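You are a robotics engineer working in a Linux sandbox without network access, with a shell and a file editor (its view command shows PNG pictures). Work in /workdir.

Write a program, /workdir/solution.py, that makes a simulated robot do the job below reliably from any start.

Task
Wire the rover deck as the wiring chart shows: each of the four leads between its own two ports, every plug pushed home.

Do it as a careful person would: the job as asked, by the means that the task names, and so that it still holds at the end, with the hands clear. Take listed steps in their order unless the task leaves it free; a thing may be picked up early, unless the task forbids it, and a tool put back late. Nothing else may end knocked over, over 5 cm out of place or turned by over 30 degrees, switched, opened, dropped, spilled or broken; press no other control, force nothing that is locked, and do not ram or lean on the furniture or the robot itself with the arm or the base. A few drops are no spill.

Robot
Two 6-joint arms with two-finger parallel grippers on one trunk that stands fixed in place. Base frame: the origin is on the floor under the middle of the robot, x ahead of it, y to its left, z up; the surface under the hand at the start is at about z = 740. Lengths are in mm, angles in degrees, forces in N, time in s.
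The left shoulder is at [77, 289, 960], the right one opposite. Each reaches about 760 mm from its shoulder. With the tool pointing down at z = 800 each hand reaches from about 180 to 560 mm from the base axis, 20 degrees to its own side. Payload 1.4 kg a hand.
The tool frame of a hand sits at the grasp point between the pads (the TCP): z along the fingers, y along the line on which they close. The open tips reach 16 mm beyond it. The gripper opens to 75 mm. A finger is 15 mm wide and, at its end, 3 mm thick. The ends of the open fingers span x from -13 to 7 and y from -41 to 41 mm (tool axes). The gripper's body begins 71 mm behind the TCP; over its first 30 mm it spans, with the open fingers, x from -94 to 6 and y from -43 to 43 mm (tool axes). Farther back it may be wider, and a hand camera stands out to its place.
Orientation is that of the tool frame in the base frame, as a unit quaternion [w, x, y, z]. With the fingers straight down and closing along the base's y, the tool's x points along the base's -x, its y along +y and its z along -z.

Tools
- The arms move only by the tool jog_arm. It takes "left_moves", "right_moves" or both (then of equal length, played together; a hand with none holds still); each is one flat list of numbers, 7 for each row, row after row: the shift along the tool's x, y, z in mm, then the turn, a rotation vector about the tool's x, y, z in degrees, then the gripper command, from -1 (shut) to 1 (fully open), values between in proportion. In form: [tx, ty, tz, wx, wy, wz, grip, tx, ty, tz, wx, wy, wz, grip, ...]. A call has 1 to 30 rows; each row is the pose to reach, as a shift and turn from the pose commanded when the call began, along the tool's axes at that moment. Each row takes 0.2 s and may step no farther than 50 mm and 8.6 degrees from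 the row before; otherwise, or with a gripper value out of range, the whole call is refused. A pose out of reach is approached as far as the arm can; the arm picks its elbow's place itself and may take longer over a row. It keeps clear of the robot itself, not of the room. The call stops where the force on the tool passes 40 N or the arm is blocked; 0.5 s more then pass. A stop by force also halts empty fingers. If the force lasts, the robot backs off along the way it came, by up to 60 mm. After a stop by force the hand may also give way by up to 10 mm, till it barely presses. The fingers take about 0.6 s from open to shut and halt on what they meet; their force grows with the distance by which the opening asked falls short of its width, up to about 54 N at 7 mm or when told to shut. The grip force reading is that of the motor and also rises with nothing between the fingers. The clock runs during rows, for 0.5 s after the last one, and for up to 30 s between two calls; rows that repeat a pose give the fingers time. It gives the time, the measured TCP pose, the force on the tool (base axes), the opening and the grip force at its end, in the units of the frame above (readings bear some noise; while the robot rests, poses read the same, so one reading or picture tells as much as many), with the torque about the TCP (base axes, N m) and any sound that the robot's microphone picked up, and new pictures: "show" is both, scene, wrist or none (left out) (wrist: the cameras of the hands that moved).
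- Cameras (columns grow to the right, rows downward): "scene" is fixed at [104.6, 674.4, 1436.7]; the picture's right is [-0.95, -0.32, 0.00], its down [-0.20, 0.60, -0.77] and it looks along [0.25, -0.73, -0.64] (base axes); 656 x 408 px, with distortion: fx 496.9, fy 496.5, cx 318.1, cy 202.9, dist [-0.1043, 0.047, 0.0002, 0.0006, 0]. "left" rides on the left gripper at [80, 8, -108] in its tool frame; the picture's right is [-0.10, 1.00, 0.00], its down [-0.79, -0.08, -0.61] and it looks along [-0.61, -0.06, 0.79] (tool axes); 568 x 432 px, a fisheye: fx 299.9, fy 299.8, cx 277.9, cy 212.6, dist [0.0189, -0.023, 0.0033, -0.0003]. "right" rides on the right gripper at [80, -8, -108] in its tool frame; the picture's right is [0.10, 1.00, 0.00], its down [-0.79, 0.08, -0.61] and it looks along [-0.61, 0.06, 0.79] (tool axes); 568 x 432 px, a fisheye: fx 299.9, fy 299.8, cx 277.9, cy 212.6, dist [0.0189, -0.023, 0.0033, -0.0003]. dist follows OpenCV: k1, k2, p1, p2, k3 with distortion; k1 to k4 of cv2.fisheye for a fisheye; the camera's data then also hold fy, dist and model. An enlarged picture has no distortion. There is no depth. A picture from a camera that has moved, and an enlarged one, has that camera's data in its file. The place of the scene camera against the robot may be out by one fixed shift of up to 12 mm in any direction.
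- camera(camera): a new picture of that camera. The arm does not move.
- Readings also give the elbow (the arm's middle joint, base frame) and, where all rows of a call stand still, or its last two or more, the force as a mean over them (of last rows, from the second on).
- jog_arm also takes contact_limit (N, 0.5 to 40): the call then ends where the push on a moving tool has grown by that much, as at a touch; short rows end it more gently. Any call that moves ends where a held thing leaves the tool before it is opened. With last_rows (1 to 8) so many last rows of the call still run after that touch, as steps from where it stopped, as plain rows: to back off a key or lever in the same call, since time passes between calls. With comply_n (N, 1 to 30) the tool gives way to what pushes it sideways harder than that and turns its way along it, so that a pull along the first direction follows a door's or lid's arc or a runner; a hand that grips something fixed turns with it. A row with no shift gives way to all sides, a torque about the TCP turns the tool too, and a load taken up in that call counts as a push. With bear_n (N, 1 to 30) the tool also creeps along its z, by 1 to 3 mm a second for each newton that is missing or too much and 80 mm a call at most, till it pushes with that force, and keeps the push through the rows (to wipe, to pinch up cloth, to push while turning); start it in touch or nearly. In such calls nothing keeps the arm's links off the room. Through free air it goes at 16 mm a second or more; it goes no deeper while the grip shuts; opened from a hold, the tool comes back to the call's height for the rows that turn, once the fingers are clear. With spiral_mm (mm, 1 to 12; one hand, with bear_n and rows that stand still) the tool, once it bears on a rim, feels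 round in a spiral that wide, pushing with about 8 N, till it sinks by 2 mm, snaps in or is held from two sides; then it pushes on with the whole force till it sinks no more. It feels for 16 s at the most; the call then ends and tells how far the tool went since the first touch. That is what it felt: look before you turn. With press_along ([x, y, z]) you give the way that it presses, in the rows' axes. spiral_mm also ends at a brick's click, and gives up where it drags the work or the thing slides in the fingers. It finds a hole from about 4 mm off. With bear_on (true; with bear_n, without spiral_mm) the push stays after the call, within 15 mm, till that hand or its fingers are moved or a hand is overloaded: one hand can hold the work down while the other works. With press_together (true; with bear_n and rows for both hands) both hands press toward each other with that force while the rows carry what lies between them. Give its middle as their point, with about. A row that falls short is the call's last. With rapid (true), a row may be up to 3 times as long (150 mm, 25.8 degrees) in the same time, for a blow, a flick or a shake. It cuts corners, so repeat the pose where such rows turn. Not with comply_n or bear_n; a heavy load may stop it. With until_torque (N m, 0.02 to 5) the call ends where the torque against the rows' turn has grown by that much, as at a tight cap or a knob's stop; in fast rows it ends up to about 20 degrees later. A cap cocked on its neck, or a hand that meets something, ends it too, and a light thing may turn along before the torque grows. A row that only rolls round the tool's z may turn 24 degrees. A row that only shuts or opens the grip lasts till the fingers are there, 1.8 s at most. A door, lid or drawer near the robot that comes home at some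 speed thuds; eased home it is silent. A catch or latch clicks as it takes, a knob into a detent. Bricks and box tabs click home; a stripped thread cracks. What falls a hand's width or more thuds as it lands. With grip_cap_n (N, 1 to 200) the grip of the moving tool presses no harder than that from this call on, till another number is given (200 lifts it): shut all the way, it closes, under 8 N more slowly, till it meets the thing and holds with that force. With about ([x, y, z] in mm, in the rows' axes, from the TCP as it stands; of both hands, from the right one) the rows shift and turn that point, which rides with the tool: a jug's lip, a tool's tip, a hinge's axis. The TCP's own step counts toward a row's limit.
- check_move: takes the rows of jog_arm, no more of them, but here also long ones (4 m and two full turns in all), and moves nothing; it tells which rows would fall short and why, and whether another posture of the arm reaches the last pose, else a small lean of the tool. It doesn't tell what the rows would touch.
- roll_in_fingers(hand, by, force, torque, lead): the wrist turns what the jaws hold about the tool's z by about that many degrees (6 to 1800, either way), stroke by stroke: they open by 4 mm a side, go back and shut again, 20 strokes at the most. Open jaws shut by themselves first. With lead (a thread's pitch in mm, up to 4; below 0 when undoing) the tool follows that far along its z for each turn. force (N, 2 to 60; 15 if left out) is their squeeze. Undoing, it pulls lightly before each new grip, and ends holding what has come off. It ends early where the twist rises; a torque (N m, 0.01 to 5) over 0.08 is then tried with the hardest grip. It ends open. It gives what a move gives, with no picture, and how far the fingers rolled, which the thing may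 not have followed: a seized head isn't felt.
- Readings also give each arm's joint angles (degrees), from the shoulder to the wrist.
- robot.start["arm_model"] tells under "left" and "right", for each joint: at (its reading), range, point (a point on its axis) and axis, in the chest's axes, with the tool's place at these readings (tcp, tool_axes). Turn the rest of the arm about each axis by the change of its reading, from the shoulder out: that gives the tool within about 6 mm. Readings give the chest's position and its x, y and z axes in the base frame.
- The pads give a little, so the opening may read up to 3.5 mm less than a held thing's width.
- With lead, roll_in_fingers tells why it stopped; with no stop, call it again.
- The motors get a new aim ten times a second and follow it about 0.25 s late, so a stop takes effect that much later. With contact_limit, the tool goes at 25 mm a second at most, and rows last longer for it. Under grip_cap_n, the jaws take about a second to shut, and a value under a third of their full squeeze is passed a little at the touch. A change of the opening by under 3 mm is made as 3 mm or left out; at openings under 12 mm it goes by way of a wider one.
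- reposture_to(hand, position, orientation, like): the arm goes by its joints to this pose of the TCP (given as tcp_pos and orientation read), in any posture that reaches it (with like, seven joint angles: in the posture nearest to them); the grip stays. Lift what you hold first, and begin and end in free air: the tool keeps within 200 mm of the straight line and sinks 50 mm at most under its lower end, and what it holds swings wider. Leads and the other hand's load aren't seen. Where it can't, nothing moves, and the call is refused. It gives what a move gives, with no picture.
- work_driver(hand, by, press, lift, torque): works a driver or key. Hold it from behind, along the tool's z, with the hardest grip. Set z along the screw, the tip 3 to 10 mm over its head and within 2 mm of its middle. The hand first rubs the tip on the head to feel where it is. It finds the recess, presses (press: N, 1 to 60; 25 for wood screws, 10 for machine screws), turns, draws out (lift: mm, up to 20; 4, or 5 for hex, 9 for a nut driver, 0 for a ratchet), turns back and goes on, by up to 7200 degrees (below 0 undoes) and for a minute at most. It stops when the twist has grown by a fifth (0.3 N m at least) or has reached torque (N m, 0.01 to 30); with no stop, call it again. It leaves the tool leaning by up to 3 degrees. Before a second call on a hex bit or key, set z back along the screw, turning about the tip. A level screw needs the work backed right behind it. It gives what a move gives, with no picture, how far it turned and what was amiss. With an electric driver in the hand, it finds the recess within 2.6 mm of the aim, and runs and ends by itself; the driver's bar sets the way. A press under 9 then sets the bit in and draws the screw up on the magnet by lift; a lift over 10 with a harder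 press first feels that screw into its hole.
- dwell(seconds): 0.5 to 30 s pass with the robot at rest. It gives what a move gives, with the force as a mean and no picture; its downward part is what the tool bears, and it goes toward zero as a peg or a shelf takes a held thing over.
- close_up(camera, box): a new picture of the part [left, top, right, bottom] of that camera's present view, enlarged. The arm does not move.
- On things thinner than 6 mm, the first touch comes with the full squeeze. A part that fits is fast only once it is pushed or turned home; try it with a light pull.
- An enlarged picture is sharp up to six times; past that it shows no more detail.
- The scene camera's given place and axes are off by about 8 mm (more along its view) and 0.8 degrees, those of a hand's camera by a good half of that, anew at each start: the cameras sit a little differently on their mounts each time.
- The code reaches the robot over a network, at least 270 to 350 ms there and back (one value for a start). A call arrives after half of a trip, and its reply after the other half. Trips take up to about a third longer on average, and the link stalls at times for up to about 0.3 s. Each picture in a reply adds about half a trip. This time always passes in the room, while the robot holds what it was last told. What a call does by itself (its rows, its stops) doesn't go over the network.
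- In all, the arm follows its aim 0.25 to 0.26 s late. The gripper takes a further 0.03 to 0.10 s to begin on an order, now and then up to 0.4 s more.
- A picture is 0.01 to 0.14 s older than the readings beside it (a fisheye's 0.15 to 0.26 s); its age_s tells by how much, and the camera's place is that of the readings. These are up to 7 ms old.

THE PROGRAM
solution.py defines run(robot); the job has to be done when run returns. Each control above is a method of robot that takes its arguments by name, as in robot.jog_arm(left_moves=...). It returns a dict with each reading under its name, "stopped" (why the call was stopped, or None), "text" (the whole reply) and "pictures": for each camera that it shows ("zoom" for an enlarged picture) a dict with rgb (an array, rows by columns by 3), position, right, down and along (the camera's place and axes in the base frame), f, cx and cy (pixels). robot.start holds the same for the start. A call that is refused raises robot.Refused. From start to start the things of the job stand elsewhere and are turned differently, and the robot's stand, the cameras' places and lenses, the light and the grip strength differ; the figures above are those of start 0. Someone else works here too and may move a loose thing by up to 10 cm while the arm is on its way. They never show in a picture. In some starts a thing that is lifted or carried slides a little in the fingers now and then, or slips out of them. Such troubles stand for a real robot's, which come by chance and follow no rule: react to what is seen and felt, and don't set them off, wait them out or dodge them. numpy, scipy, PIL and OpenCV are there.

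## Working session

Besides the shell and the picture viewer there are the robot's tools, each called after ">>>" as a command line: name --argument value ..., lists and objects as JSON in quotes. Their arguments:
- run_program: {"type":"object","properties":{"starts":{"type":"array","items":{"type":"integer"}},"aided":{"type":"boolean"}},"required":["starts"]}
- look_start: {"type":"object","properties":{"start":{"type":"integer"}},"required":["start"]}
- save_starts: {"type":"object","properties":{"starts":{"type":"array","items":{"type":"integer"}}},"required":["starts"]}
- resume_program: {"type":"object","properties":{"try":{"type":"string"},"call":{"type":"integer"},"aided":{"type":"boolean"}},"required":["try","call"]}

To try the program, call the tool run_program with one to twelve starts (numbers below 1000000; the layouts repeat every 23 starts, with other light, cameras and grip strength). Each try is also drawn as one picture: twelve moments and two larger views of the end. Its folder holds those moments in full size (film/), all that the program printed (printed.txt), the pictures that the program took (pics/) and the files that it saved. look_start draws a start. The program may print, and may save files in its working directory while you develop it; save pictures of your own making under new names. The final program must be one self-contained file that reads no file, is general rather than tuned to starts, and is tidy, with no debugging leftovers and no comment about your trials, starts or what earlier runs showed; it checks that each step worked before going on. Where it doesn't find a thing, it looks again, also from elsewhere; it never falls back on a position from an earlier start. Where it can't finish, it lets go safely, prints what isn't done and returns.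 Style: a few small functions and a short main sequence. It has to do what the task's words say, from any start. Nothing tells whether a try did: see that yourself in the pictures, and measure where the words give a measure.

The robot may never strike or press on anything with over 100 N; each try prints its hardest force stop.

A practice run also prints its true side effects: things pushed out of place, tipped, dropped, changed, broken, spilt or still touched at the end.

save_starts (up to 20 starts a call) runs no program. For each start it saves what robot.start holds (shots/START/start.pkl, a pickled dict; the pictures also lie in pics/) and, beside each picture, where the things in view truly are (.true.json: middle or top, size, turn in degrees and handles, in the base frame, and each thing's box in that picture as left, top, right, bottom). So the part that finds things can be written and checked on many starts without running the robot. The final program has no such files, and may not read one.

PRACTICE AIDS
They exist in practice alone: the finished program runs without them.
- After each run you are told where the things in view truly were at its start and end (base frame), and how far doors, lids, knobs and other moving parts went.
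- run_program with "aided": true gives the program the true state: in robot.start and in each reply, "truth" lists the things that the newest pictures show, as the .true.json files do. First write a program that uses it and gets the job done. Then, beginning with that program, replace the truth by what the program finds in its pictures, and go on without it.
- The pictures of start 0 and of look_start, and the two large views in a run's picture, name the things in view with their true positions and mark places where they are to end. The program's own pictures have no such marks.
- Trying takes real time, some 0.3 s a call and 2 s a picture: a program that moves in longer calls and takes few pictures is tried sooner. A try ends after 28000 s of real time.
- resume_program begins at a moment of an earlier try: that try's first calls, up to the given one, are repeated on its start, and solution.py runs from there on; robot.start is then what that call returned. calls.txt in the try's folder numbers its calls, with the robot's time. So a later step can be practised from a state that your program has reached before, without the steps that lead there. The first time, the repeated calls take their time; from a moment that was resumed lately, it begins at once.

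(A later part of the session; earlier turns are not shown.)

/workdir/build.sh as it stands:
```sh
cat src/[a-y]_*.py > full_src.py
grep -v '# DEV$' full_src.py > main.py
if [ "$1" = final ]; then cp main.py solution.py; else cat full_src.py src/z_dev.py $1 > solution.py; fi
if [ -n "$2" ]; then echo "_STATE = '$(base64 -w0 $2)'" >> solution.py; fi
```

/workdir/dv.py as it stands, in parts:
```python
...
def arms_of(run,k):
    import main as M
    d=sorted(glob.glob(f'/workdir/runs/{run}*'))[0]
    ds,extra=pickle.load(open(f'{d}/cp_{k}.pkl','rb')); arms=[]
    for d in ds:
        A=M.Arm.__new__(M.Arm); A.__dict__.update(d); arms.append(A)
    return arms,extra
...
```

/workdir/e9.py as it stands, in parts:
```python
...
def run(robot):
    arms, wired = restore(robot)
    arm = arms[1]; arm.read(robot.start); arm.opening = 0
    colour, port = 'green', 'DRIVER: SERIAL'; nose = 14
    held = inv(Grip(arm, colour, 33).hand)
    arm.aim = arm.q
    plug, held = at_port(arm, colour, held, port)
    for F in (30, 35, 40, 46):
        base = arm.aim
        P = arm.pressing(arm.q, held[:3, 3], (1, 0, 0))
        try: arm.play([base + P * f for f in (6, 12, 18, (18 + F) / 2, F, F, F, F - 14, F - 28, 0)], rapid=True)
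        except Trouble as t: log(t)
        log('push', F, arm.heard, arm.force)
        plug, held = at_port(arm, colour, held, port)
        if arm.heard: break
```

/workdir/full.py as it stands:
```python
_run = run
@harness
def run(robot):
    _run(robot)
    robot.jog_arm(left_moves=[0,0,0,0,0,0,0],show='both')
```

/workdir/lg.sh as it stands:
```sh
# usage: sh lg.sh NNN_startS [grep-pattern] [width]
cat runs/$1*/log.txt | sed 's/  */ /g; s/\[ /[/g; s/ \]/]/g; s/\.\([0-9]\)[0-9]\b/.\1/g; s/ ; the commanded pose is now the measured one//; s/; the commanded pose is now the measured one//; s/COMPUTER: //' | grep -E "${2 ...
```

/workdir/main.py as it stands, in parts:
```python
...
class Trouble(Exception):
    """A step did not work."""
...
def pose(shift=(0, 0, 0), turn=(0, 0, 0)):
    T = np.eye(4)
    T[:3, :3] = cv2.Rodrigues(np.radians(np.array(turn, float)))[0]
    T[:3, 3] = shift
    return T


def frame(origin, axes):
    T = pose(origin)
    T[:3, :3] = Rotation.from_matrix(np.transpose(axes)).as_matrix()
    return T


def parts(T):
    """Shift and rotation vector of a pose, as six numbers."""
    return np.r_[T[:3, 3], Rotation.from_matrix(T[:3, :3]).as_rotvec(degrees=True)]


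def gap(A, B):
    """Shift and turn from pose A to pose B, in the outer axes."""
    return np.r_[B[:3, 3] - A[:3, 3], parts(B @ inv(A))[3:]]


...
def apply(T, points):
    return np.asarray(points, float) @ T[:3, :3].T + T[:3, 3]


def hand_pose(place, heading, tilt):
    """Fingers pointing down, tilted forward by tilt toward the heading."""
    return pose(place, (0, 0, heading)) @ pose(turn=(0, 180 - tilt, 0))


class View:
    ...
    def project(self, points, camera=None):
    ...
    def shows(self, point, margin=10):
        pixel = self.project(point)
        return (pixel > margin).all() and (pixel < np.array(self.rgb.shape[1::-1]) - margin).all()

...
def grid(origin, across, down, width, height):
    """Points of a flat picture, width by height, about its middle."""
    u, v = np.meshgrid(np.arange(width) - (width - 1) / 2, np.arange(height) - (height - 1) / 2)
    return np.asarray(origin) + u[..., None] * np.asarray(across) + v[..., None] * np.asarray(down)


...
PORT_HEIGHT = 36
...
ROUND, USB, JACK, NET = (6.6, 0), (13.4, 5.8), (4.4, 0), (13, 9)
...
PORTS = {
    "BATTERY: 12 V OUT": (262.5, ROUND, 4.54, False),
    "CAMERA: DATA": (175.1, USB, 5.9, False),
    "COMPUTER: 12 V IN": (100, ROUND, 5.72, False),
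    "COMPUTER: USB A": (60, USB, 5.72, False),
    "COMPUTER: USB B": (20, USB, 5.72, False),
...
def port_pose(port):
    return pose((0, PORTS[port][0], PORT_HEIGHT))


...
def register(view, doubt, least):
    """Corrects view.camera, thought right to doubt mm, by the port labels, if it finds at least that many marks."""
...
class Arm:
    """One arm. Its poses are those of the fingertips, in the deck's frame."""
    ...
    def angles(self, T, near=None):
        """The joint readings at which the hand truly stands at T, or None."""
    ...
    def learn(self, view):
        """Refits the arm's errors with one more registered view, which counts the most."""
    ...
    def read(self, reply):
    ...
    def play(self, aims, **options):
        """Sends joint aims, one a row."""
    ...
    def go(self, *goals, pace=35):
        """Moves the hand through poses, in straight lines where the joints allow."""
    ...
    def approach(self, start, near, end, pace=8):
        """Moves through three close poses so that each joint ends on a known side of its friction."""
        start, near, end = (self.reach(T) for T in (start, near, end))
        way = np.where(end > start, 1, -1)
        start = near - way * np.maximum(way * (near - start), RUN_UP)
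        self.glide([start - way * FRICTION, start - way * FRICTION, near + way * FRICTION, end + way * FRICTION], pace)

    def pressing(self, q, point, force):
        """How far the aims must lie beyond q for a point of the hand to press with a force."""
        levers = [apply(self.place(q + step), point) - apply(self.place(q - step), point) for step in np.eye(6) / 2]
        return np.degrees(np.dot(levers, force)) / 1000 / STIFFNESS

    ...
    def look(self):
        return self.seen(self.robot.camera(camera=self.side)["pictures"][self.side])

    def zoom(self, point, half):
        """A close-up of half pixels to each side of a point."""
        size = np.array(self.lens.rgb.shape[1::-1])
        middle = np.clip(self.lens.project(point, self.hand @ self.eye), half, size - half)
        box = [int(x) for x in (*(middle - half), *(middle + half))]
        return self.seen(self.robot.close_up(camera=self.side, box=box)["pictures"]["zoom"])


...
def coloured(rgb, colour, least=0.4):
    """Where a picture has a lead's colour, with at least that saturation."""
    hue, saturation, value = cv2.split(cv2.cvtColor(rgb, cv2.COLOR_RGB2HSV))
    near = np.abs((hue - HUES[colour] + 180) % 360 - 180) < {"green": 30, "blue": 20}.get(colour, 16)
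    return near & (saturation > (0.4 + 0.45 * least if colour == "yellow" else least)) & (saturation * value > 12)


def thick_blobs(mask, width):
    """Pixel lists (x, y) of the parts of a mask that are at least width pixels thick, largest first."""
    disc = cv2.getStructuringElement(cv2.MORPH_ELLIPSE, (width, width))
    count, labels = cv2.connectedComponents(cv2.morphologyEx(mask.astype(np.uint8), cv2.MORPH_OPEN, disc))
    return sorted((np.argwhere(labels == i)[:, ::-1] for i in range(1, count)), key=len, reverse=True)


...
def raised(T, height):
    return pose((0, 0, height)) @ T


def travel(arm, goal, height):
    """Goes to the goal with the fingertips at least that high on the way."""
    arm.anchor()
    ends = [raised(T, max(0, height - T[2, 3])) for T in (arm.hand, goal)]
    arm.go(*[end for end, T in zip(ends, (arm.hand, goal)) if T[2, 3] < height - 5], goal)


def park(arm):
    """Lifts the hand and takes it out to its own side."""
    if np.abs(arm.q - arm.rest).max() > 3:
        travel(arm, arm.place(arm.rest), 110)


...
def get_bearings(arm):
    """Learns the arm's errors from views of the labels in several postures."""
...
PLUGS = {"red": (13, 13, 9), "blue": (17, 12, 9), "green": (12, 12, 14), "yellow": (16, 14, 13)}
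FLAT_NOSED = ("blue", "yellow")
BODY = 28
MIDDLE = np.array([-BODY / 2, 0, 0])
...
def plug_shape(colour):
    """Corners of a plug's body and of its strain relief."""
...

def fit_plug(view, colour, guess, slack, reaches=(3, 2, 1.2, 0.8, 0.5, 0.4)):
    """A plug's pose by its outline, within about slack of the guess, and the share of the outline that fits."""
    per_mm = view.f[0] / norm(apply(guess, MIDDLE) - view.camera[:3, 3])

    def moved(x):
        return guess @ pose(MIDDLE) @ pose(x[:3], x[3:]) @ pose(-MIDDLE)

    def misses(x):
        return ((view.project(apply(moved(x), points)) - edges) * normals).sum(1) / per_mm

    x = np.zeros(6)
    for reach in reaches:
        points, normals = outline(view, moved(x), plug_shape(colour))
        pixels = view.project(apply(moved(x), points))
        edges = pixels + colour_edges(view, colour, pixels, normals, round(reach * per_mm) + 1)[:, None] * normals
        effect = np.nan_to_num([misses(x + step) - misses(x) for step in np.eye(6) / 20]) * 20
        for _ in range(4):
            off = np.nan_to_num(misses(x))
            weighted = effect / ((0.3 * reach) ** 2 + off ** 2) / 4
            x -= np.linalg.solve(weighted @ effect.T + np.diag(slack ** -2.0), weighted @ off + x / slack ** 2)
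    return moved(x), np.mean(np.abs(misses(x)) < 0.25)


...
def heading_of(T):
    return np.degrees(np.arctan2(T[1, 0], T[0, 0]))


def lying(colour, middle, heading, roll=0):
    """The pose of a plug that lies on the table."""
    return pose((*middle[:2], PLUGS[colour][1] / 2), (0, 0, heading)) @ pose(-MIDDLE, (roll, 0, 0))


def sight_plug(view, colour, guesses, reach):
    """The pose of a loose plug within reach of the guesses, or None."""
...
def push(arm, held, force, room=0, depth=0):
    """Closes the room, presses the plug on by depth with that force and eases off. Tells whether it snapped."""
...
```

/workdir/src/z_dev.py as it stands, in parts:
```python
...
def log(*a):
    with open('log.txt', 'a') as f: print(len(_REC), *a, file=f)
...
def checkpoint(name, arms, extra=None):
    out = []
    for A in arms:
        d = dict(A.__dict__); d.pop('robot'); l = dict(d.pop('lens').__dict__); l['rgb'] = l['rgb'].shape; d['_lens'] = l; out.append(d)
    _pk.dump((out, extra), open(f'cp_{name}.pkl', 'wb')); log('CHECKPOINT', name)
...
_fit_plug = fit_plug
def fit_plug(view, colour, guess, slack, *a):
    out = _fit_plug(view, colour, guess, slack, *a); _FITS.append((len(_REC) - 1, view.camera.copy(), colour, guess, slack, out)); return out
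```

```bash
cd /workdir && sh lg.sh 023 . 150 | grep -v reg; sh lg.sh 020_start3 '^1[12][0-9] held|^131 held|^109'
```

```text
1 held 0.8 [-19.9 0.0 -3.6 0.0 146.7 0.1] 10.9
1 at [-4.4 -0.5 0.7 0.6 -0.1 0.5] model [-5.0 -0.8 0.9] [0.5 0.3 -3.1]
2 REPLY stopped in row 7 (right hand): the arm was blocked []
2 the right arm was stopped: stopped in row 7 (right hand): the arm was blocked
2 push 30 [-2.6 -0.8 -5.4]
3 held 0.8 [-19.9 0.0 -3.6 0.2 146.6 0.2] 10.9
3 at [-3.2 -0.4 0.7 1.5 0.0 0.7] model [-4.0 -0.3 0.9] [-2.6 -0.8 -5.4]
4 REPLY stopped in row 7 (right hand): the arm was blocked ['heard: snap']
4 the right arm was stopped: stopped in row 7 (right hand): the arm was blocked
4 push 35 snap [-0.5 1. -0.7]
5 held 0.8 [-19.9 0.0 -3.6 0.5 146.5 0.3] 10.9
5 at [-2.2 -0.4 0.6 2.9 -0.2 1.3] model [-2.9 0.0 1.2] [-0.5 1. -0.7]
5 real time 14.870046615600586 cpu 1.147676562 {'jog_arm': (2, 9), 'close_up': (3, 6)}
109 down [-0.8 0.1 2.3] [-0.7 0.4 2.]
112 held 0.7 [-20.5 -0.1 -3.4 1.1 146.8 0.5] 10.9
117 held 0.8 [-20.7 0.0 -3.1 0.3 147.1 0.5] 10.9
119 held 0.8 [-20.5 0.0 -3.4 0.2 146.4 0.3] 10.9
121 held 0.8 [-20.3 0.0 -3.5 0.1 146.3 0.0] 10.9
123 held 0.8 [-19.9 0.0 -3.6 -0.0 146.8 0.1] 10.9
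125 held 0.8 [-19.9 0.0 -3.6 0.2 146.8 0.2] 10.9
127 held 0.8 [-19.8 0.0 -3.6 0.3 146.7 0.4] 10.9
129 held 0.8 [-19.8 0.0 -3.6 0.5 145.1 0.3] 10.9
131 held 0.8 [-19.9 0.0 -3.5 0.6 145.4 0.2] 10.9
```

```bash
cd /workdir && python3 - <<'E'
p='src/e_plug.py'; s=open(p).read()
s=s.replace('reaches=(3, 2, 1.2, 0.8, 0.5, 0.4)):','reaches=(3, 2, 1.2, 0.8, 0.5, 0.4), pivot=MIDDLE):')
s=s.replace('return guess @ pose(MIDDLE) @ pose(x[:3], x[3:]) @ pose(-MIDDLE)','return guess @ pose(pivot) @ pose(x[:3], x[3:]) @ inv(pose(pivot))')
s=s.rstrip('\n')+'''


def sight_again(view, colour, plug, reach):
    plug = sight_plug(view, colour, [plug @ pose(MIDDLE, (0, 0, turn)) @ pose(-MIDDLE) for turn in (0, -15, 15)], reach)
    if plug is None:
        raise Trouble(f"the {colour} plug is not where it was")
    return plug


def level(plug):
    """The plug's pose without its roll."""
    pitch = -np.degrees(np.arcsin(plug[2, 0]))
    return pose(plug[:3, 3], (0, 0, heading_of(plug))) @ pose(turn=(0, pitch if abs(pitch) > 4 else 0, 0))


def on_its_side(colour, plug):
    return colour in FLAT_NOSED and abs(plug[2, 1]) > 0.7


'''
open(p,'w').write(s)
p='src/z_dev.py'; s=open(p).read()
s=s.replace('slack, *a):','slack, *a, **k):').replace('slack, *a);','slack, *a, **k);')
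open(p,'w').write(s)
E
cat > src/f_plan.py <<'E'
# ---------------------------------------------------------------- finding plugs and choosing a grip

# The wiring chart. colour: (left port, right port)
LEADS = {
    "red": ("BATTERY: 12 V OUT", "COMPUTER: 12 V IN"),
    "blue": ("CAMERA: DATA", "COMPUTER: USB B"),
    "green": ("COMPUTER: SERIAL", "DRIVER: SERIAL"),
    "yellow": ("COMPUTER: NET A", "SCANNER: NET"),
}
COLOURS = {port: colour for colour, ports in LEADS.items() for port in ports}
TABLETOP = grid((-175, 0, 6), (0, -1, 0), (-1, 0, 0), 860, 370)
# Where a hand looks at the table from: (x, outward y, outward heading)
LOOKOUTS = ((-150, 230, 0), (-150, 20, -50), (-200, 320, -40), (-110, 120, 30), (-220, 60, 0))
# What stands on the deck: (front, middle y, half width, top)
BLOCKS = [(-6, 0, 320, 14), (0, 0, 305, 62), (0, 175, 42, 82), (0, -259, 45, 82), (30, 0, 120, 75)]


def take_turn(arms, arm):
    """Gets the other arm out of this one's way."""
    park(arms[arm is arms[0]])
    return arm


def nearest_first(arms, y):
    return sorted(arms, key=lambda arm: -arm.outward * (y + arm.base[1, 3] * -1))


def in_reach(arm, hand, above=60):
    """Whether the arm reaches a pose, and the way to it from above, with room to spare in its joints."""
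    q = arm.angles(hand, arm.rest)
    if q is None or np.any((q < arm.limits[0] + 4) | (q > arm.limits[1] - 4)) or q[2] > 158:
        return False
    return arm.angles(raised(hand, above), q) is not None


def seen_on(view, colour, port, point):
    """Whether a point is seen in line with the plug in a port."""
    corners = np.vstack(plug_shape(colour)) * [1.1, 1.3, 1.3]
    hull = cv2.convexHull(view.project(apply(port_pose(port), corners)).astype(np.float32))
    return cv2.pointPolygonTest(hull, tuple(map(float, view.project(point))), False) >= 0


def add_plugs(arm, view, colour, plugs, wired):
    """Adds the loose plugs of a colour that a view shows."""
    for blob in thick_blobs(coloured(view.colours(TABLETOP), colour), 9)[:6]:
        spot, known = TABLETOP[blob[:, 1], blob[:, 0]].mean(0), [apply(plug, MIDDLE) for plug in plugs]
        if (len(plugs) == len(free_ports(colour, wired)) or not 60 < len(blob) < 2500 or spot[0] > -3
                or any(norm(spot - other) < 16 for other in known)
                or any(seen_on(view, colour, port, spot) for port in LEADS[colour] if port in wired)):
            continue
        close = arm.zoom(spot, 30)
        plug = sight_plug(close, colour, [lying(colour, spot, heading) for heading in range(0, 360, 15)], 12)
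        if plug is None: log('candidate', colour, spot, len(blob))  # DEV
        if plug is not None:
            sight = apply(plug, MIDDLE) - close.camera[:3, 3]
            plug[:3, 3] += sight * (PLUGS[colour][1] / 2 - apply(plug, MIDDLE)[2]) / sight[2]
            if all(norm(apply(plug, MIDDLE) - other) > 11 for other in known):
                plugs.append(plug)


def free_ports(colour, wired):
    return [port for port in LEADS[colour] if port not in wired]


def find_plugs(arms, colours, wired):
    """The loose plugs of these colours, and the points of the table that leads cover."""
    plugs, clutter = {colour: [] for colour in colours}, []
    order = nearest_first(arms, np.mean([PORTS[port][0] for colour in colours for port in LEADS[colour]]))
    for lookouts, arm in product((LOOKOUTS[:2], LOOKOUTS[2:]), order):
        for x, y, heading in lookouts:
            hand = hand_pose((x, y * arm.outward, 170), heading * arm.outward, 0)
            if not in_reach(arm, hand, 0):
                continue
            travel(take_turn(arms, arm), hand, 110)
            view = arm.look()
            clutter += [TABLETOP[coloured(view.colours(TABLETOP), colour)][::5] for colour in PLUGS]
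            for colour in colours:
                add_plugs(arm, view, colour, plugs[colour], wired)
            if all(len(plugs[colour]) == len(free_ports(colour, wired)) for colour in colours):
                return plugs, np.vstack(clutter)
    return plugs, np.vstack(clutter)


def jobs(plugs, wired):
    """(colour, plug, port), from the deck outward, with the port that keeps each lead uncrossed."""
    for colour, plug in sorted(((c, plug) for c in plugs for plug in plugs[c]), key=lambda p: -p[1][0, 3]):
        on_right = any(apply(inv(plug), apply(other, MIDDLE))[1] > 1 for other in plugs[colour])
        yield colour, plug, free_ports(colour, wired)[-1 if on_right else 0]


def look_down(arms, colour, plug):
    """Looks at a plug from straight above. Gives its pose, and the points round it that other things cover."""
    middle = apply(plug, MIDDLE)
    for (tilt, behind), arm, heading in product(((-15, 0), (-5, 25), (5, 50)), nearest_first(arms, middle[1]), (0, -45, -90, 45)):
        hand = hand_pose((0, 0, 105), heading * arm.outward, tilt)
        hand[:2, 3] = middle[:2] - (hand @ arm.eye)[:2, 3] + hand[:2, 0] * behind
        if in_reach(arm, hand, 0):
            break
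    else:
        raise Trouble(f"no camera gets over the {colour} plug")
    arm.opening = 75
    travel(take_turn(arms, arm), hand, 100)
    view = arm.zoom(middle, 75)
    plug = sight_again(view, colour, plug, 20)
    around = grid((-20, 0, 0), (1, 0, 0), (0, 1, 0), 80, 50)
    rgb = view.colours(apply(level(plug), around))
    beside = np.abs(around[..., 1]) > 2.5 + np.where(around[..., 0] > -BODY - 3, PLUGS[colour][0] / 2, 4)
    covered = np.any([coloured(rgb, other) & (beside | (other != colour)) for other in PLUGS], axis=0)
    return plug, apply(level(plug), around[covered])


def is_clear(hand, opening, wired, margin):
    """Whether the fingers and the camera keep off the deck and off the plugs in it."""
    fingers = [(-front * (10 + 0.9 * up), side * (opening / 2 + thick * np.interp(up, (0, 28, 68), (3, 7.5, 24))), -up)
               for up in range(0, 88, 3) for front in (0, 0.5, 1) for side in (1, -1) for thick in (0, 1)]
    box = np.array(list(product((-1, -0.5, 0, 0.5, 1), repeat=3)))
    body, camera = box * [50, 43, 15] + [-50, 0, -102], box * [24, 31, 24] + [74, 0, -124]
    x, y, z = apply(hand, np.vstack([fingers, body, camera])).T
    hits = [(x > front - margin) & (np.abs(y - middle) < half + margin) & (z < top + margin) for front, middle, half, top in BLOCKS]
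    hits += [(x > -45 - margin) & (np.abs(y - PORTS[port][0]) < 9 + margin) & (np.abs(z - PORT_HEIGHT) < 7 + margin)
             for port in wired]
    return not np.any(hits)


def can_push(arm, colour, held, port, wired):
    hand = port_pose(port) @ inv(held)
    return is_clear(hand, PLUGS[colour][0], set(wired) - {port}, 0) and in_reach(arm, hand)


class Grip:
    """A way to take a plug, with the fingertips back mm behind its front. hand is in the plug's frame."""

    def __init__(self, arm, colour, tilt, back=21, spare=18, lean=0, backward=False):
        self.arm, self.colour, self.back, self.backward = arm, colour, back, backward
        self.on_body = back < BODY + 8
        self.opening = spare + (PLUGS[colour][0] if self.on_body else 5)
        low = 1 - PLUGS[colour][1] / 2 + (self.opening / 2 - 2) * abs(np.sin(np.radians(lean)))
        self.hand = pose((14 * backward - back, 0, low), (lean, 0, 0)) @ hand_pose((0, 0, 0), 180 * backward, tilt)

    def is_free(self, plug, wired):
        hand = plug @ self.hand
        return all(is_clear(raised(hand, z), self.opening, wired, 3) for z in (0, 15, 30)) and in_reach(self.arm, hand)

    def covers(self, plug, points):
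        """How many of the points lie between the open fingers."""
        x, y, _ = apply(inv(plug), points).T
        return np.sum((np.abs(x + self.back - 6) < 9) & (np.abs(y) < self.opening / 2 + 2))


def ways_in(arms, colour, port, wired):
    """(cost, grip) of the grips that can push a plug into this port, the best first."""
    ways = []
    for tilt, (far, arm) in product((33, 37, 29, 24), enumerate(nearest_first(arms, PORTS[port][0]))):
        if can_push(arm, colour, inv(Grip(arm, colour, tilt).hand), port, wired):
            ways += [(abs(tilt - 33) / 2 + far + (back - 21) + (18 - spare) / 2, Grip(arm, colour, tilt, back, spare))
                     for back in (21, 25) for spare in (18, 10)]
    return sorted(ways, key=lambda way: way[0])


def ways_over(arms, colour):
    """(cost, grip) of the grips that only move a plug."""
    return [(20 + abs(tilt - 20) / 10 + abs(back - 19) / 3 + abs(lean) / 2 + 8 * backward,
             Grip(arm, colour, tilt, back, 11, lean, backward))
            for arm, tilt, back, lean, backward in product(arms, (20, 33, 0), (19, 9, 30, 45), range(-30, 31, 10), (False, True))]


def free_spots(colour, plug, wired, clutter):
    """Poses for a plug on the table, those first that are near, clear of leads and within its own lead's reach."""
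    here, spots = apply(plug, MIDDLE), []
    anchors = [apply(port_pose(port), (-37, 0, 0)) for port in LEADS[colour] if port in wired]
    clutter = clutter[norm(clutter - here, axis=1) > 20]
    for x, y, heading in product(range(-205, -70, 25), range(-250, 251, 25), range(-75, 76, 25)):
        if 40 < norm([x, y] - here[:2]) < 260:
            spot = lying(colour, (x, y), heading)
            room = min(norm(clutter - apply(spot, (along, 0, 0)), axis=1).min(initial=99) for along in (5, -18))
            taut = max([norm(apply(spot, (-37, 0, 0)) - anchor) - 230 for anchor in anchors] + [0])
            turn = norm(gap(level(plug), spot)[3:])
            spots.append((norm([x, y] - here[:2]) + 15 * max(0, 25 - room) + 5 * taut + turn, spot))
    return [spot for _, spot in sorted(spots, key=lambda s: s[0])]


def choose_grip(arms, colour, plug, port, wired, clutter, cover):
    """(grip, None) to bring the plug to the port, (grip, spot) to lay it where that can be done, or None."""
    direct, sideways = ways_in(arms, colour, port, wired), on_its_side(colour, plug)
    options = [(*way, True) for way in direct if not sideways] + [(*way, False) for way in ways_over(arms, colour)]
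    spots = (spot for spot in free_spots(colour, plug, wired, clutter) if any(g.is_free(spot, wired) for _, g in direct[:3]))
    spots = lru_cache(None)(lambda found=spots: list(islice(found, 40)))
    for _, grip, is_direct in sorted(options, key=lambda option: option[0] + 1.5 * option[1].covers(level(plug), cover)):
        if not grip.is_free(level(plug), wired):
            continue
        if is_direct:
            return grip, None
        for spot, roll in product(spots(), (52, -52) if sideways else (0,)):
            spot = raised(spot, 5 * sideways) @ pose(turn=(roll, 0, 0))
            if grip.is_free(spot, wired):
                return grip, spot
    return None


E
sed -i 's/-arm.outward \* (y + arm.base\[1, 3\] \* -1))/-arm.outward * (y - arm.base[1, 3]))/' src/f_plan.py
cat > src/g_work.py <<'E'
# ---------------------------------------------------------------- handling a plug

CARRY = 62          # height of the fingertips on the way
HOME = -1.2         # a plug whose body is nearer to the port face than this is home


def close_on(grip, widths):
    grip.arm.grip(0)
    log('width', grip.arm.width)  # DEV
    if not widths[0] < grip.arm.width < widths[1]:
        raise Trouble(f"the fingers did not close on the {grip.colour} plug alone")


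def pick(grip, plug, exact):
    """Takes a plug off the table; if exact, flat by its sides. Gives where it lay."""
    arm, width = grip.arm, PLUGS[grip.colour][on_its_side(grip.colour, plug)]
    arm.opening = grip.opening
    travel(arm, raised(level(plug) @ grip.hand, 38), 90)
    for reach, heights in ((14, (30, 18, 12)), (6, (17, 7, -0.7))):
        plug = sight_again(arm.zoom(apply(plug, MIDDLE), 55 + reach), grip.colour, plug, reach)
        log('pick', parts(plug), 'hand', gap(level(plug) @ grip.hand, arm.hand)[:3])  # DEV
        arm.approach(*[raised(level(plug) @ grip.hand, height) for height in heights])
    log('down', gap(level(plug) @ grip.hand, arm.hand)[:3], arm.force)  # DEV
    close_on(grip, (width - 2, width + (0.3 if exact else 1.8)) if grip.on_body else (2, 9))
    arm.go(raised(arm.hand, CARRY - 15))
    return level(plug)


def plug_in_hand(view, arm, colour, held):
    """The plug's pose in the hand, which was about held."""
    hand = view.camera @ inv(arm.eye)
    kept = fit_plug(view, colour, hand @ held, np.array([0.5, 0.3, 0.3, 1, 0.7, 0.7]), (0.8, 0.5, 0.4))
    moved = fit_plug(view, colour, hand @ held, np.array([2, 1, 2, 2, 5, 1.5]))
    plug, share = moved if moved[1] > kept[1] + 0.1 else kept
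    log('held %.2f' % share, parts(inv(plug) @ hand), arm.width)  # DEV
    if share < 0.4 or arm.width < PLUGS[colour][0] - 3:
        raise Trouble(f"the {colour} plug has slipped")
    return inv(hand) @ plug


def let_go(grip):
    """Opens the fingers a little and draws them up and away."""
    grip.arm.grip(grip.opening)
    here = grip.arm.hand
    back = pose((-8, 0, 0)) if here[0, 3] > -50 and here[2, 3] > 20 else pose()
    grip.arm.go(back @ raised(here, 25), back @ back @ raised(here, 45))


def lay_down(grip, spot):
    hand = spot @ grip.hand
    travel(grip.arm, raised(hand, 15), CARRY)
    grip.arm.approach(raised(hand, 15), raised(hand, 8), raised(hand, 1.5))


def port_view(arm, port):
    """A close-up of a port with the labels beside it."""
    y = PORTS[port][0]
    return arm.zoom((0, y - np.sign(y) * 35 * (abs(y) > 200), PORT_HEIGHT), 135)


def hover(arm, port, hand):
    """Goes over a pose of the hand at a port, and learns the arm's errors there. Gives the view."""
    for back, up in ((25, 55), (50, 75), (70, 45)):
        goal = pose((-back, 0, up)) @ hand
        travel(arm, goal, 70)
        if norm(gap(goal, arm.hand)[:3]) > 20:
            raise Trouble(f"the {arm.side} hand is held back")
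        view = port_view(arm, port)
        if register(view, 9, 7):
            arm.learn(view)
            return view
    raise Trouble(f"the labels at {port} can't be read")


def at_port(arm, colour, held, port):
    """Where the held plug is seen to be from its port, and its pose in the hand."""
    view = port_view(arm, port)
    register(view, 5, 4)
    held = plug_in_hand(view, arm, colour, held)
    plug = inv(port_pose(port)) @ view.camera @ inv(arm.eye) @ held
    log('at', parts(plug), 'model', gap(port_pose(port), arm.hand @ held)[:3])  # DEV
    return plug, held


def press(arm, aims, **options):
    """Plays rows that press on a plug; they may well end in a stop. Tells whether it snapped."""
    try:
        arm.play(aims, **options)
    except Trouble:
        pass
    log('push', arm.heard)  # DEV
    return "snap" in arm.heard


def enter(arm, held, nose, aim):
    """Slides the nose lightly down over the hole, wagging, then wiggles it in under a growing push."""
    def short(distance):
        return pose((-nose - distance, 0, 2)) @ aim @ inv(held)

    arm.approach(short(16), short(6), short(1.5))
    ahead, home = (arm.reach(pose((5, 0, 0)) @ arm.hand) - arm.q) / 5, arm.reach(aim @ inv(held))
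    forward, left, up = (arm.pressing(arm.q, apply(held, (nose, 0, 0)), way) for way in np.eye(3))
    wag, bob = np.resize([0, 1, 0, -1], 17), np.resize([1, 0, -1, 0], 17)
    arm.play([arm.aim + ahead * (1.5 + 7 * i / 16) + 0.8 * left * wag[i] for i in range(17)])
    rows = [arm.aim + 2 * forward] + [arm.aim + 4 * forward + i / 4 * (left * wag[i] + up * bob[i] / 2) for i in range(17)]
    rows += [arm.aim + (home - arm.aim) * min(1, i / 3) + force * forward for i, force in enumerate((8, 13, 18, 18, 18, 13, 8, 3, 0))]
    return press(arm, rows)


def push_home(arm, colour, held, port, snapped=False):
    """Pushes harder and harder, till the plug has snapped in and its body is at the port."""
    for force in (26, 32, 37, 42, 46):
        forward = arm.pressing(arm.q, held[:3, 3], (1, 0, 0))
        ramp = [6, 12, 18, min(force, 33), force]
        again = snapped
        snapped |= press(arm, [arm.aim + forward * f for f in (*ramp, force, *ramp[::-1], 0)], rapid=True)
        plug, held = at_port(arm, colour, held, port)
        if again or plug[0, 3] > (-1.6 if snapped else -0.3):
            return


def plug_in(arm, colour, port, held, wired):
    """Carries the held plug to its port and pushes it home."""
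    nose = PLUGS[colour][2]
    held = plug_in_hand(arm.zoom(apply(arm.hand @ held, MIDDLE), 55), arm, colour, held)
    held = plug_in_hand(hover(arm, port, port_pose(port) @ inv(held)), arm, colour, held)
    arm.go(pose((-nose - 25, 0, 8)) @ port_pose(port) @ inv(held))
    for offset in (0, 2, -2, 0):
        arm.approach(*[pose((-nose - room, 0, 0)) @ port_pose(port) @ inv(held) for room in (22, 12, 6)])
        before = held
        plug, held = at_port(arm, colour, held, port)
        if not can_push(arm, colour, pose((0, 0, 0)) @ held @ pose((2, 0, 0)), port, wired):
            raise Trouble(f"the {colour} plug has slid in the fingers")
        miss = apply(plug @ inv(held) @ before, (nose, 0, 0)) + [6, -offset, -0.5]
        snapped = enter(arm, held, nose, pose(-miss) @ port_pose(port))
        plug, held = at_port(arm, colour, held, port)
        if snapped and plug[0, 3] > -1.6:
            return
        if snapped or plug[0, 3] > 1.2 - nose and norm(plug[1:3, 3]) < 3:
            return push_home(arm, colour, held, port, snapped)
    raise Trouble(f"the {colour} plug does not enter {port}")


def inspect(arms, port, wired):
    """Looks down on a port, and notes in wired where the plug in it is."""
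    colour, y = COLOURS[port], PORTS[port][0]
    arm, hand = next((arm, hand) for arm in nearest_first(arms, y) for tilt in (8, 20, 33)
                     for hand in [hand_pose((0, y, 50), 0, tilt)] if in_reach(arm, pose((-25, 0, 55)) @ hand, 20))
    arm.opening = 75
    view = hover(take_turn(arms, arm), port, hand)
    fits = [fit_plug(view, colour, port_pose(port) @ pose((-out, 0, 0)), np.array([3, 0.6, 0.3, 5, 4, 4]), pivot=(out, 0, 0))
            for out in range(0, PLUGS[colour][2] + 1, 3)]
    plug, share = max(fits, key=lambda fit: fit[1])
    log('inspect', port, '%.2f' % share, gap(port_pose(port), plug))  # DEV
    wired.pop(port, None)
    if share > 0.5:
        wired[port] = plug


def reseat(arms, port, wired):
    """Takes a plug that is part way in, and pushes it home."""
    grip = ways_in(arms, COLOURS[port], port, wired)[0][1]
    arm, hand, width = take_turn(arms, grip.arm), level(wired[port]) @ grip.hand, PLUGS[grip.colour][0]
    log('RESEAT', port)  # DEV
    arm.opening = grip.opening
    hover(arm, port, hand)
    try:
        arm.approach(raised(hand, 30), raised(hand, 12), hand)
        close_on(grip, (width - 2, width + 1.8))
        arm.aim = arm.q
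        push_home(arm, grip.colour, inv(arm.hand) @ wired[port], port)
    finally:
        let_go(grip)


def wire(grip, plug, port, spot, wired):
    """Puts the plug into the port, or lays it down on the spot."""
    arm = grip.arm
    log('JOB', grip.colour, port, parts(plug)[[0, 1, 3, 5]], arm.side, grip.back, grip.opening, parts(grip.hand)[3:], None if spot is None else parts(spot)[[0, 1, 3, 5]])  # DEV
    try:
        plug = pick(grip, plug, exact=spot is None)
        if spot is None:
            plug_in(arm, grip.colour, port, inv(grip.hand), wired)
        else:
            lay_down(grip, spot)
    except Trouble:
        if arm.opening == 0 and arm.width > 3 and arm.hand[2, 3] > 20:
            arm.go(pose((-25, 0, 0)) @ arm.hand)
            lay_down(grip, plug)
        raise
    finally:
        let_go(grip)


def wire_next(arms, wired):
    """Takes up the next loose plug, finishing a lead before it begins another."""
    colours = [c for c in LEADS if len(free_ports(c, wired)) == 1] or [c for c in LEADS if free_ports(c, wired)]
    plugs, clutter = find_plugs(arms, colours, wired)
    for colour, plug, port in jobs(plugs, wired):
        plug, cover = look_down(arms, colour, plug)
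        grip, spot = choose_grip(arms, colour, plug, port, wired, clutter, cover) or (None, None)
        if grip is not None:
            log('cover', len(cover), grip.covers(level(plug), cover))  # DEV
            take_turn(arms, grip.arm)
            try:
                return wire(grip, plug, port, spot, wired)
            finally:
                if spot is None:
                    inspect(arms, port, wired)
    raise Trouble("no loose plug can be taken")


def wire_all(arms, wired):
    troubles = 0  # DEV
    for turn in range(24):
        checkpoint(str(turn), arms, wired)  # DEV
        try:
            short = [port for port, plug in wired.items() if plug[0, 3] < HOME]
            if short:
                reseat(arms, short[0], wired)
                inspect(arms, short[0], wired)
            elif len(wired) < len(COLOURS):
                wire_next(arms, wired)
            else:
                for port in sorted(COLOURS, key=lambda port: PORTS[port][0]):
                    inspect(arms, port, wired)
                if len(wired) == len(COLOURS) and all(plug[0, 3] >= HOME for plug in wired.values()):
                    break
        except Trouble as trouble:
            print("Trying again:", trouble)
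            log('TROUBLE', trouble)  # DEV
            troubles += 1  # DEV
            if troubles > 4: break  # DEV
    for arm in arms:
        park(arm)


def run(robot):
    arms = [Arm(robot, side) for side in ("left", "right")]
    for arm in arms:
        park(arm)
    for arm in arms:
        get_bearings(arm)
        log(arm.errors)  # DEV
    wire_all(arms, {})


E
python3 - <<'E'
p='/workdir/src/g_work.py'; s=open(p).read()
s=s.replace("pose((0, 0, 0)) @ held @ pose((2, 0, 0))","held @ pose((2, 0, 0))")
s=s.replace("        arm.aim = arm.q\n","")
open(p,'w').write(s)
E
sh build.sh full.py; cat > t8.py <<'E'
from dv import *
from main import *
import time
arms,_=arms_of('020_start1',0)
print(arms[0].base[:3,3], arms[0].limits)
for c,port,y,hs in (('green','COMPUTER: SERIAL',0,(55,88,125)),('blue','CAMERA: DATA',175,(-55,-88,-125,180))):
  for x,roll in ((-20,0),(-33,0),(-70,0),(-100,90)):
    row=[]
    for h in hs:
        t=time.time(); w=choose_grip(arms,c,lying(c,(x,y),h,roll),port,{},np.zeros((0,3)),np.zeros((0,3)))
        if w is None: row.append('none'); continue
        g=w[0].hand; z=g[:3,2]
        row.append('%s b%d t%d l%d %s%s'%(w[0].arm.side[0],w[0].back,round(np.degrees(np.arcsin(z[0]))),round(np.degrees(np.arctan2(z[1],-z[2]))),'B' if g[0,0]>0 else '','' if w[1] is None else '%s %.1fs'%(parts(w[1])[[0,1,3,5]].round(),time.time()-t)))
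    print(c,y,x,row)
for A in arms:
  for tilt,behind in ((-15,0),(-5,25),(5,50)):
    r=[]
    for x,y in ((-20,0),(-20,250),(-120,100),(-250,100),(-250,-30)):
        s=''
        for heading in (0,-45,-90,45):
            hand=hand_pose((0,0,105),heading*A.outward,tilt); hand[:2,3]=np.array([x,y*A.outward])-(hand@A.eye)[:2,3]+hand[:2,0]*behind
            s+='01'[int(in_reach(A,hand,0))]
        r.append(s)
    print(A.side,tilt,r)
E
python3 t8.py
```

```text
[-502.31  -50.83 -740.  ] [[-148.  -88.    2.  -88.    2. -118.]
 [ 173.  118.  175.   88.  178.  118.]]
green 0 -20 ['r b30 t33 l-10 [-71.  11.   0.  50.] 0.6s', 'r b45 t20 l-10 [-76.  14.   0.  75.] 0.6s', 'r b9 t0 l-10 [-76.  14.   0.  75.] 0.5s']
green 0 -33 ['r b21 t33 l0 ', 'r b19 t20 l-10 [-76.  14.   0.  75.] 0.5s', 'r b9 t0 l0 [-76.  14.   0.  75.] 0.5s']
green 0 -70 ['r b21 t33 l0 ', 'r b21 t33 l0 ', 'r b19 t0 l0 [-101.  -11.    0.   75.] 0.5s']
green 0 -100 ['r b21 t33 l0 ', 'r b21 t33 l0 ', 'r b19 t0 l0 [-101.  -36.    0.   75.] 0.5s']
blue 175 -20 ['l b45 t33 l0 [-71. 164.   0. -50.] 0.4s', 'l b45 t20 l20 [-76. 161.   0. -75.] 0.6s', 'l b9 t0 l20 [-76. 161.   0. -75.] 0.5s', 'l b19 t-33 l0 B[-76. 189.   0.  75.] 0.6s']
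blue 175 -33 ['l b25 t37 l0 ', 'l b19 t20 l10 [-76. 161.   0. -75.] 0.4s', 'l b9 t0 l0 [-76. 161.   0. -75.] 0.4s', 'l b19 t-33 l0 B[-76. 189.   0.  75.] 0.6s']
blue 175 -70 ['l b21 t33 l0 ', 'l b21 t33 l0 ', 'l b19 t0 l0 [-101.  136.    0.  -75.] 0.4s', 'l b19 t-20 l0 B[-101.  164.    0.   75.] 0.7s']
blue 175 -100 ['l b19 t20 l0 [-96. 114.  49. -46.] 0.4s', 'l b19 t20 l0 [-101.  111.   44.  -69.] 0.4s', 'l b19 t0 l0 [-101.  111.   44.  -69.] 0.4s', 'l b19 t-20 l0 B[-101.  139.  -44.   69.] 0.8s']
left -15 ['0000', '0000', '0000', '1011', '0001']
left -5 ['0000', '0000', '0001', '1111', '0001']
left 5 ['0000', '0010', '1111', '1111', '1011']
right -15 ['0000', '0010', '0011', '1111', '1011']
right -5 ['0000', '0010', '1111', '1111', '1111']
right 5 ['0000', '1111', '1111', '1111', '1111']
```

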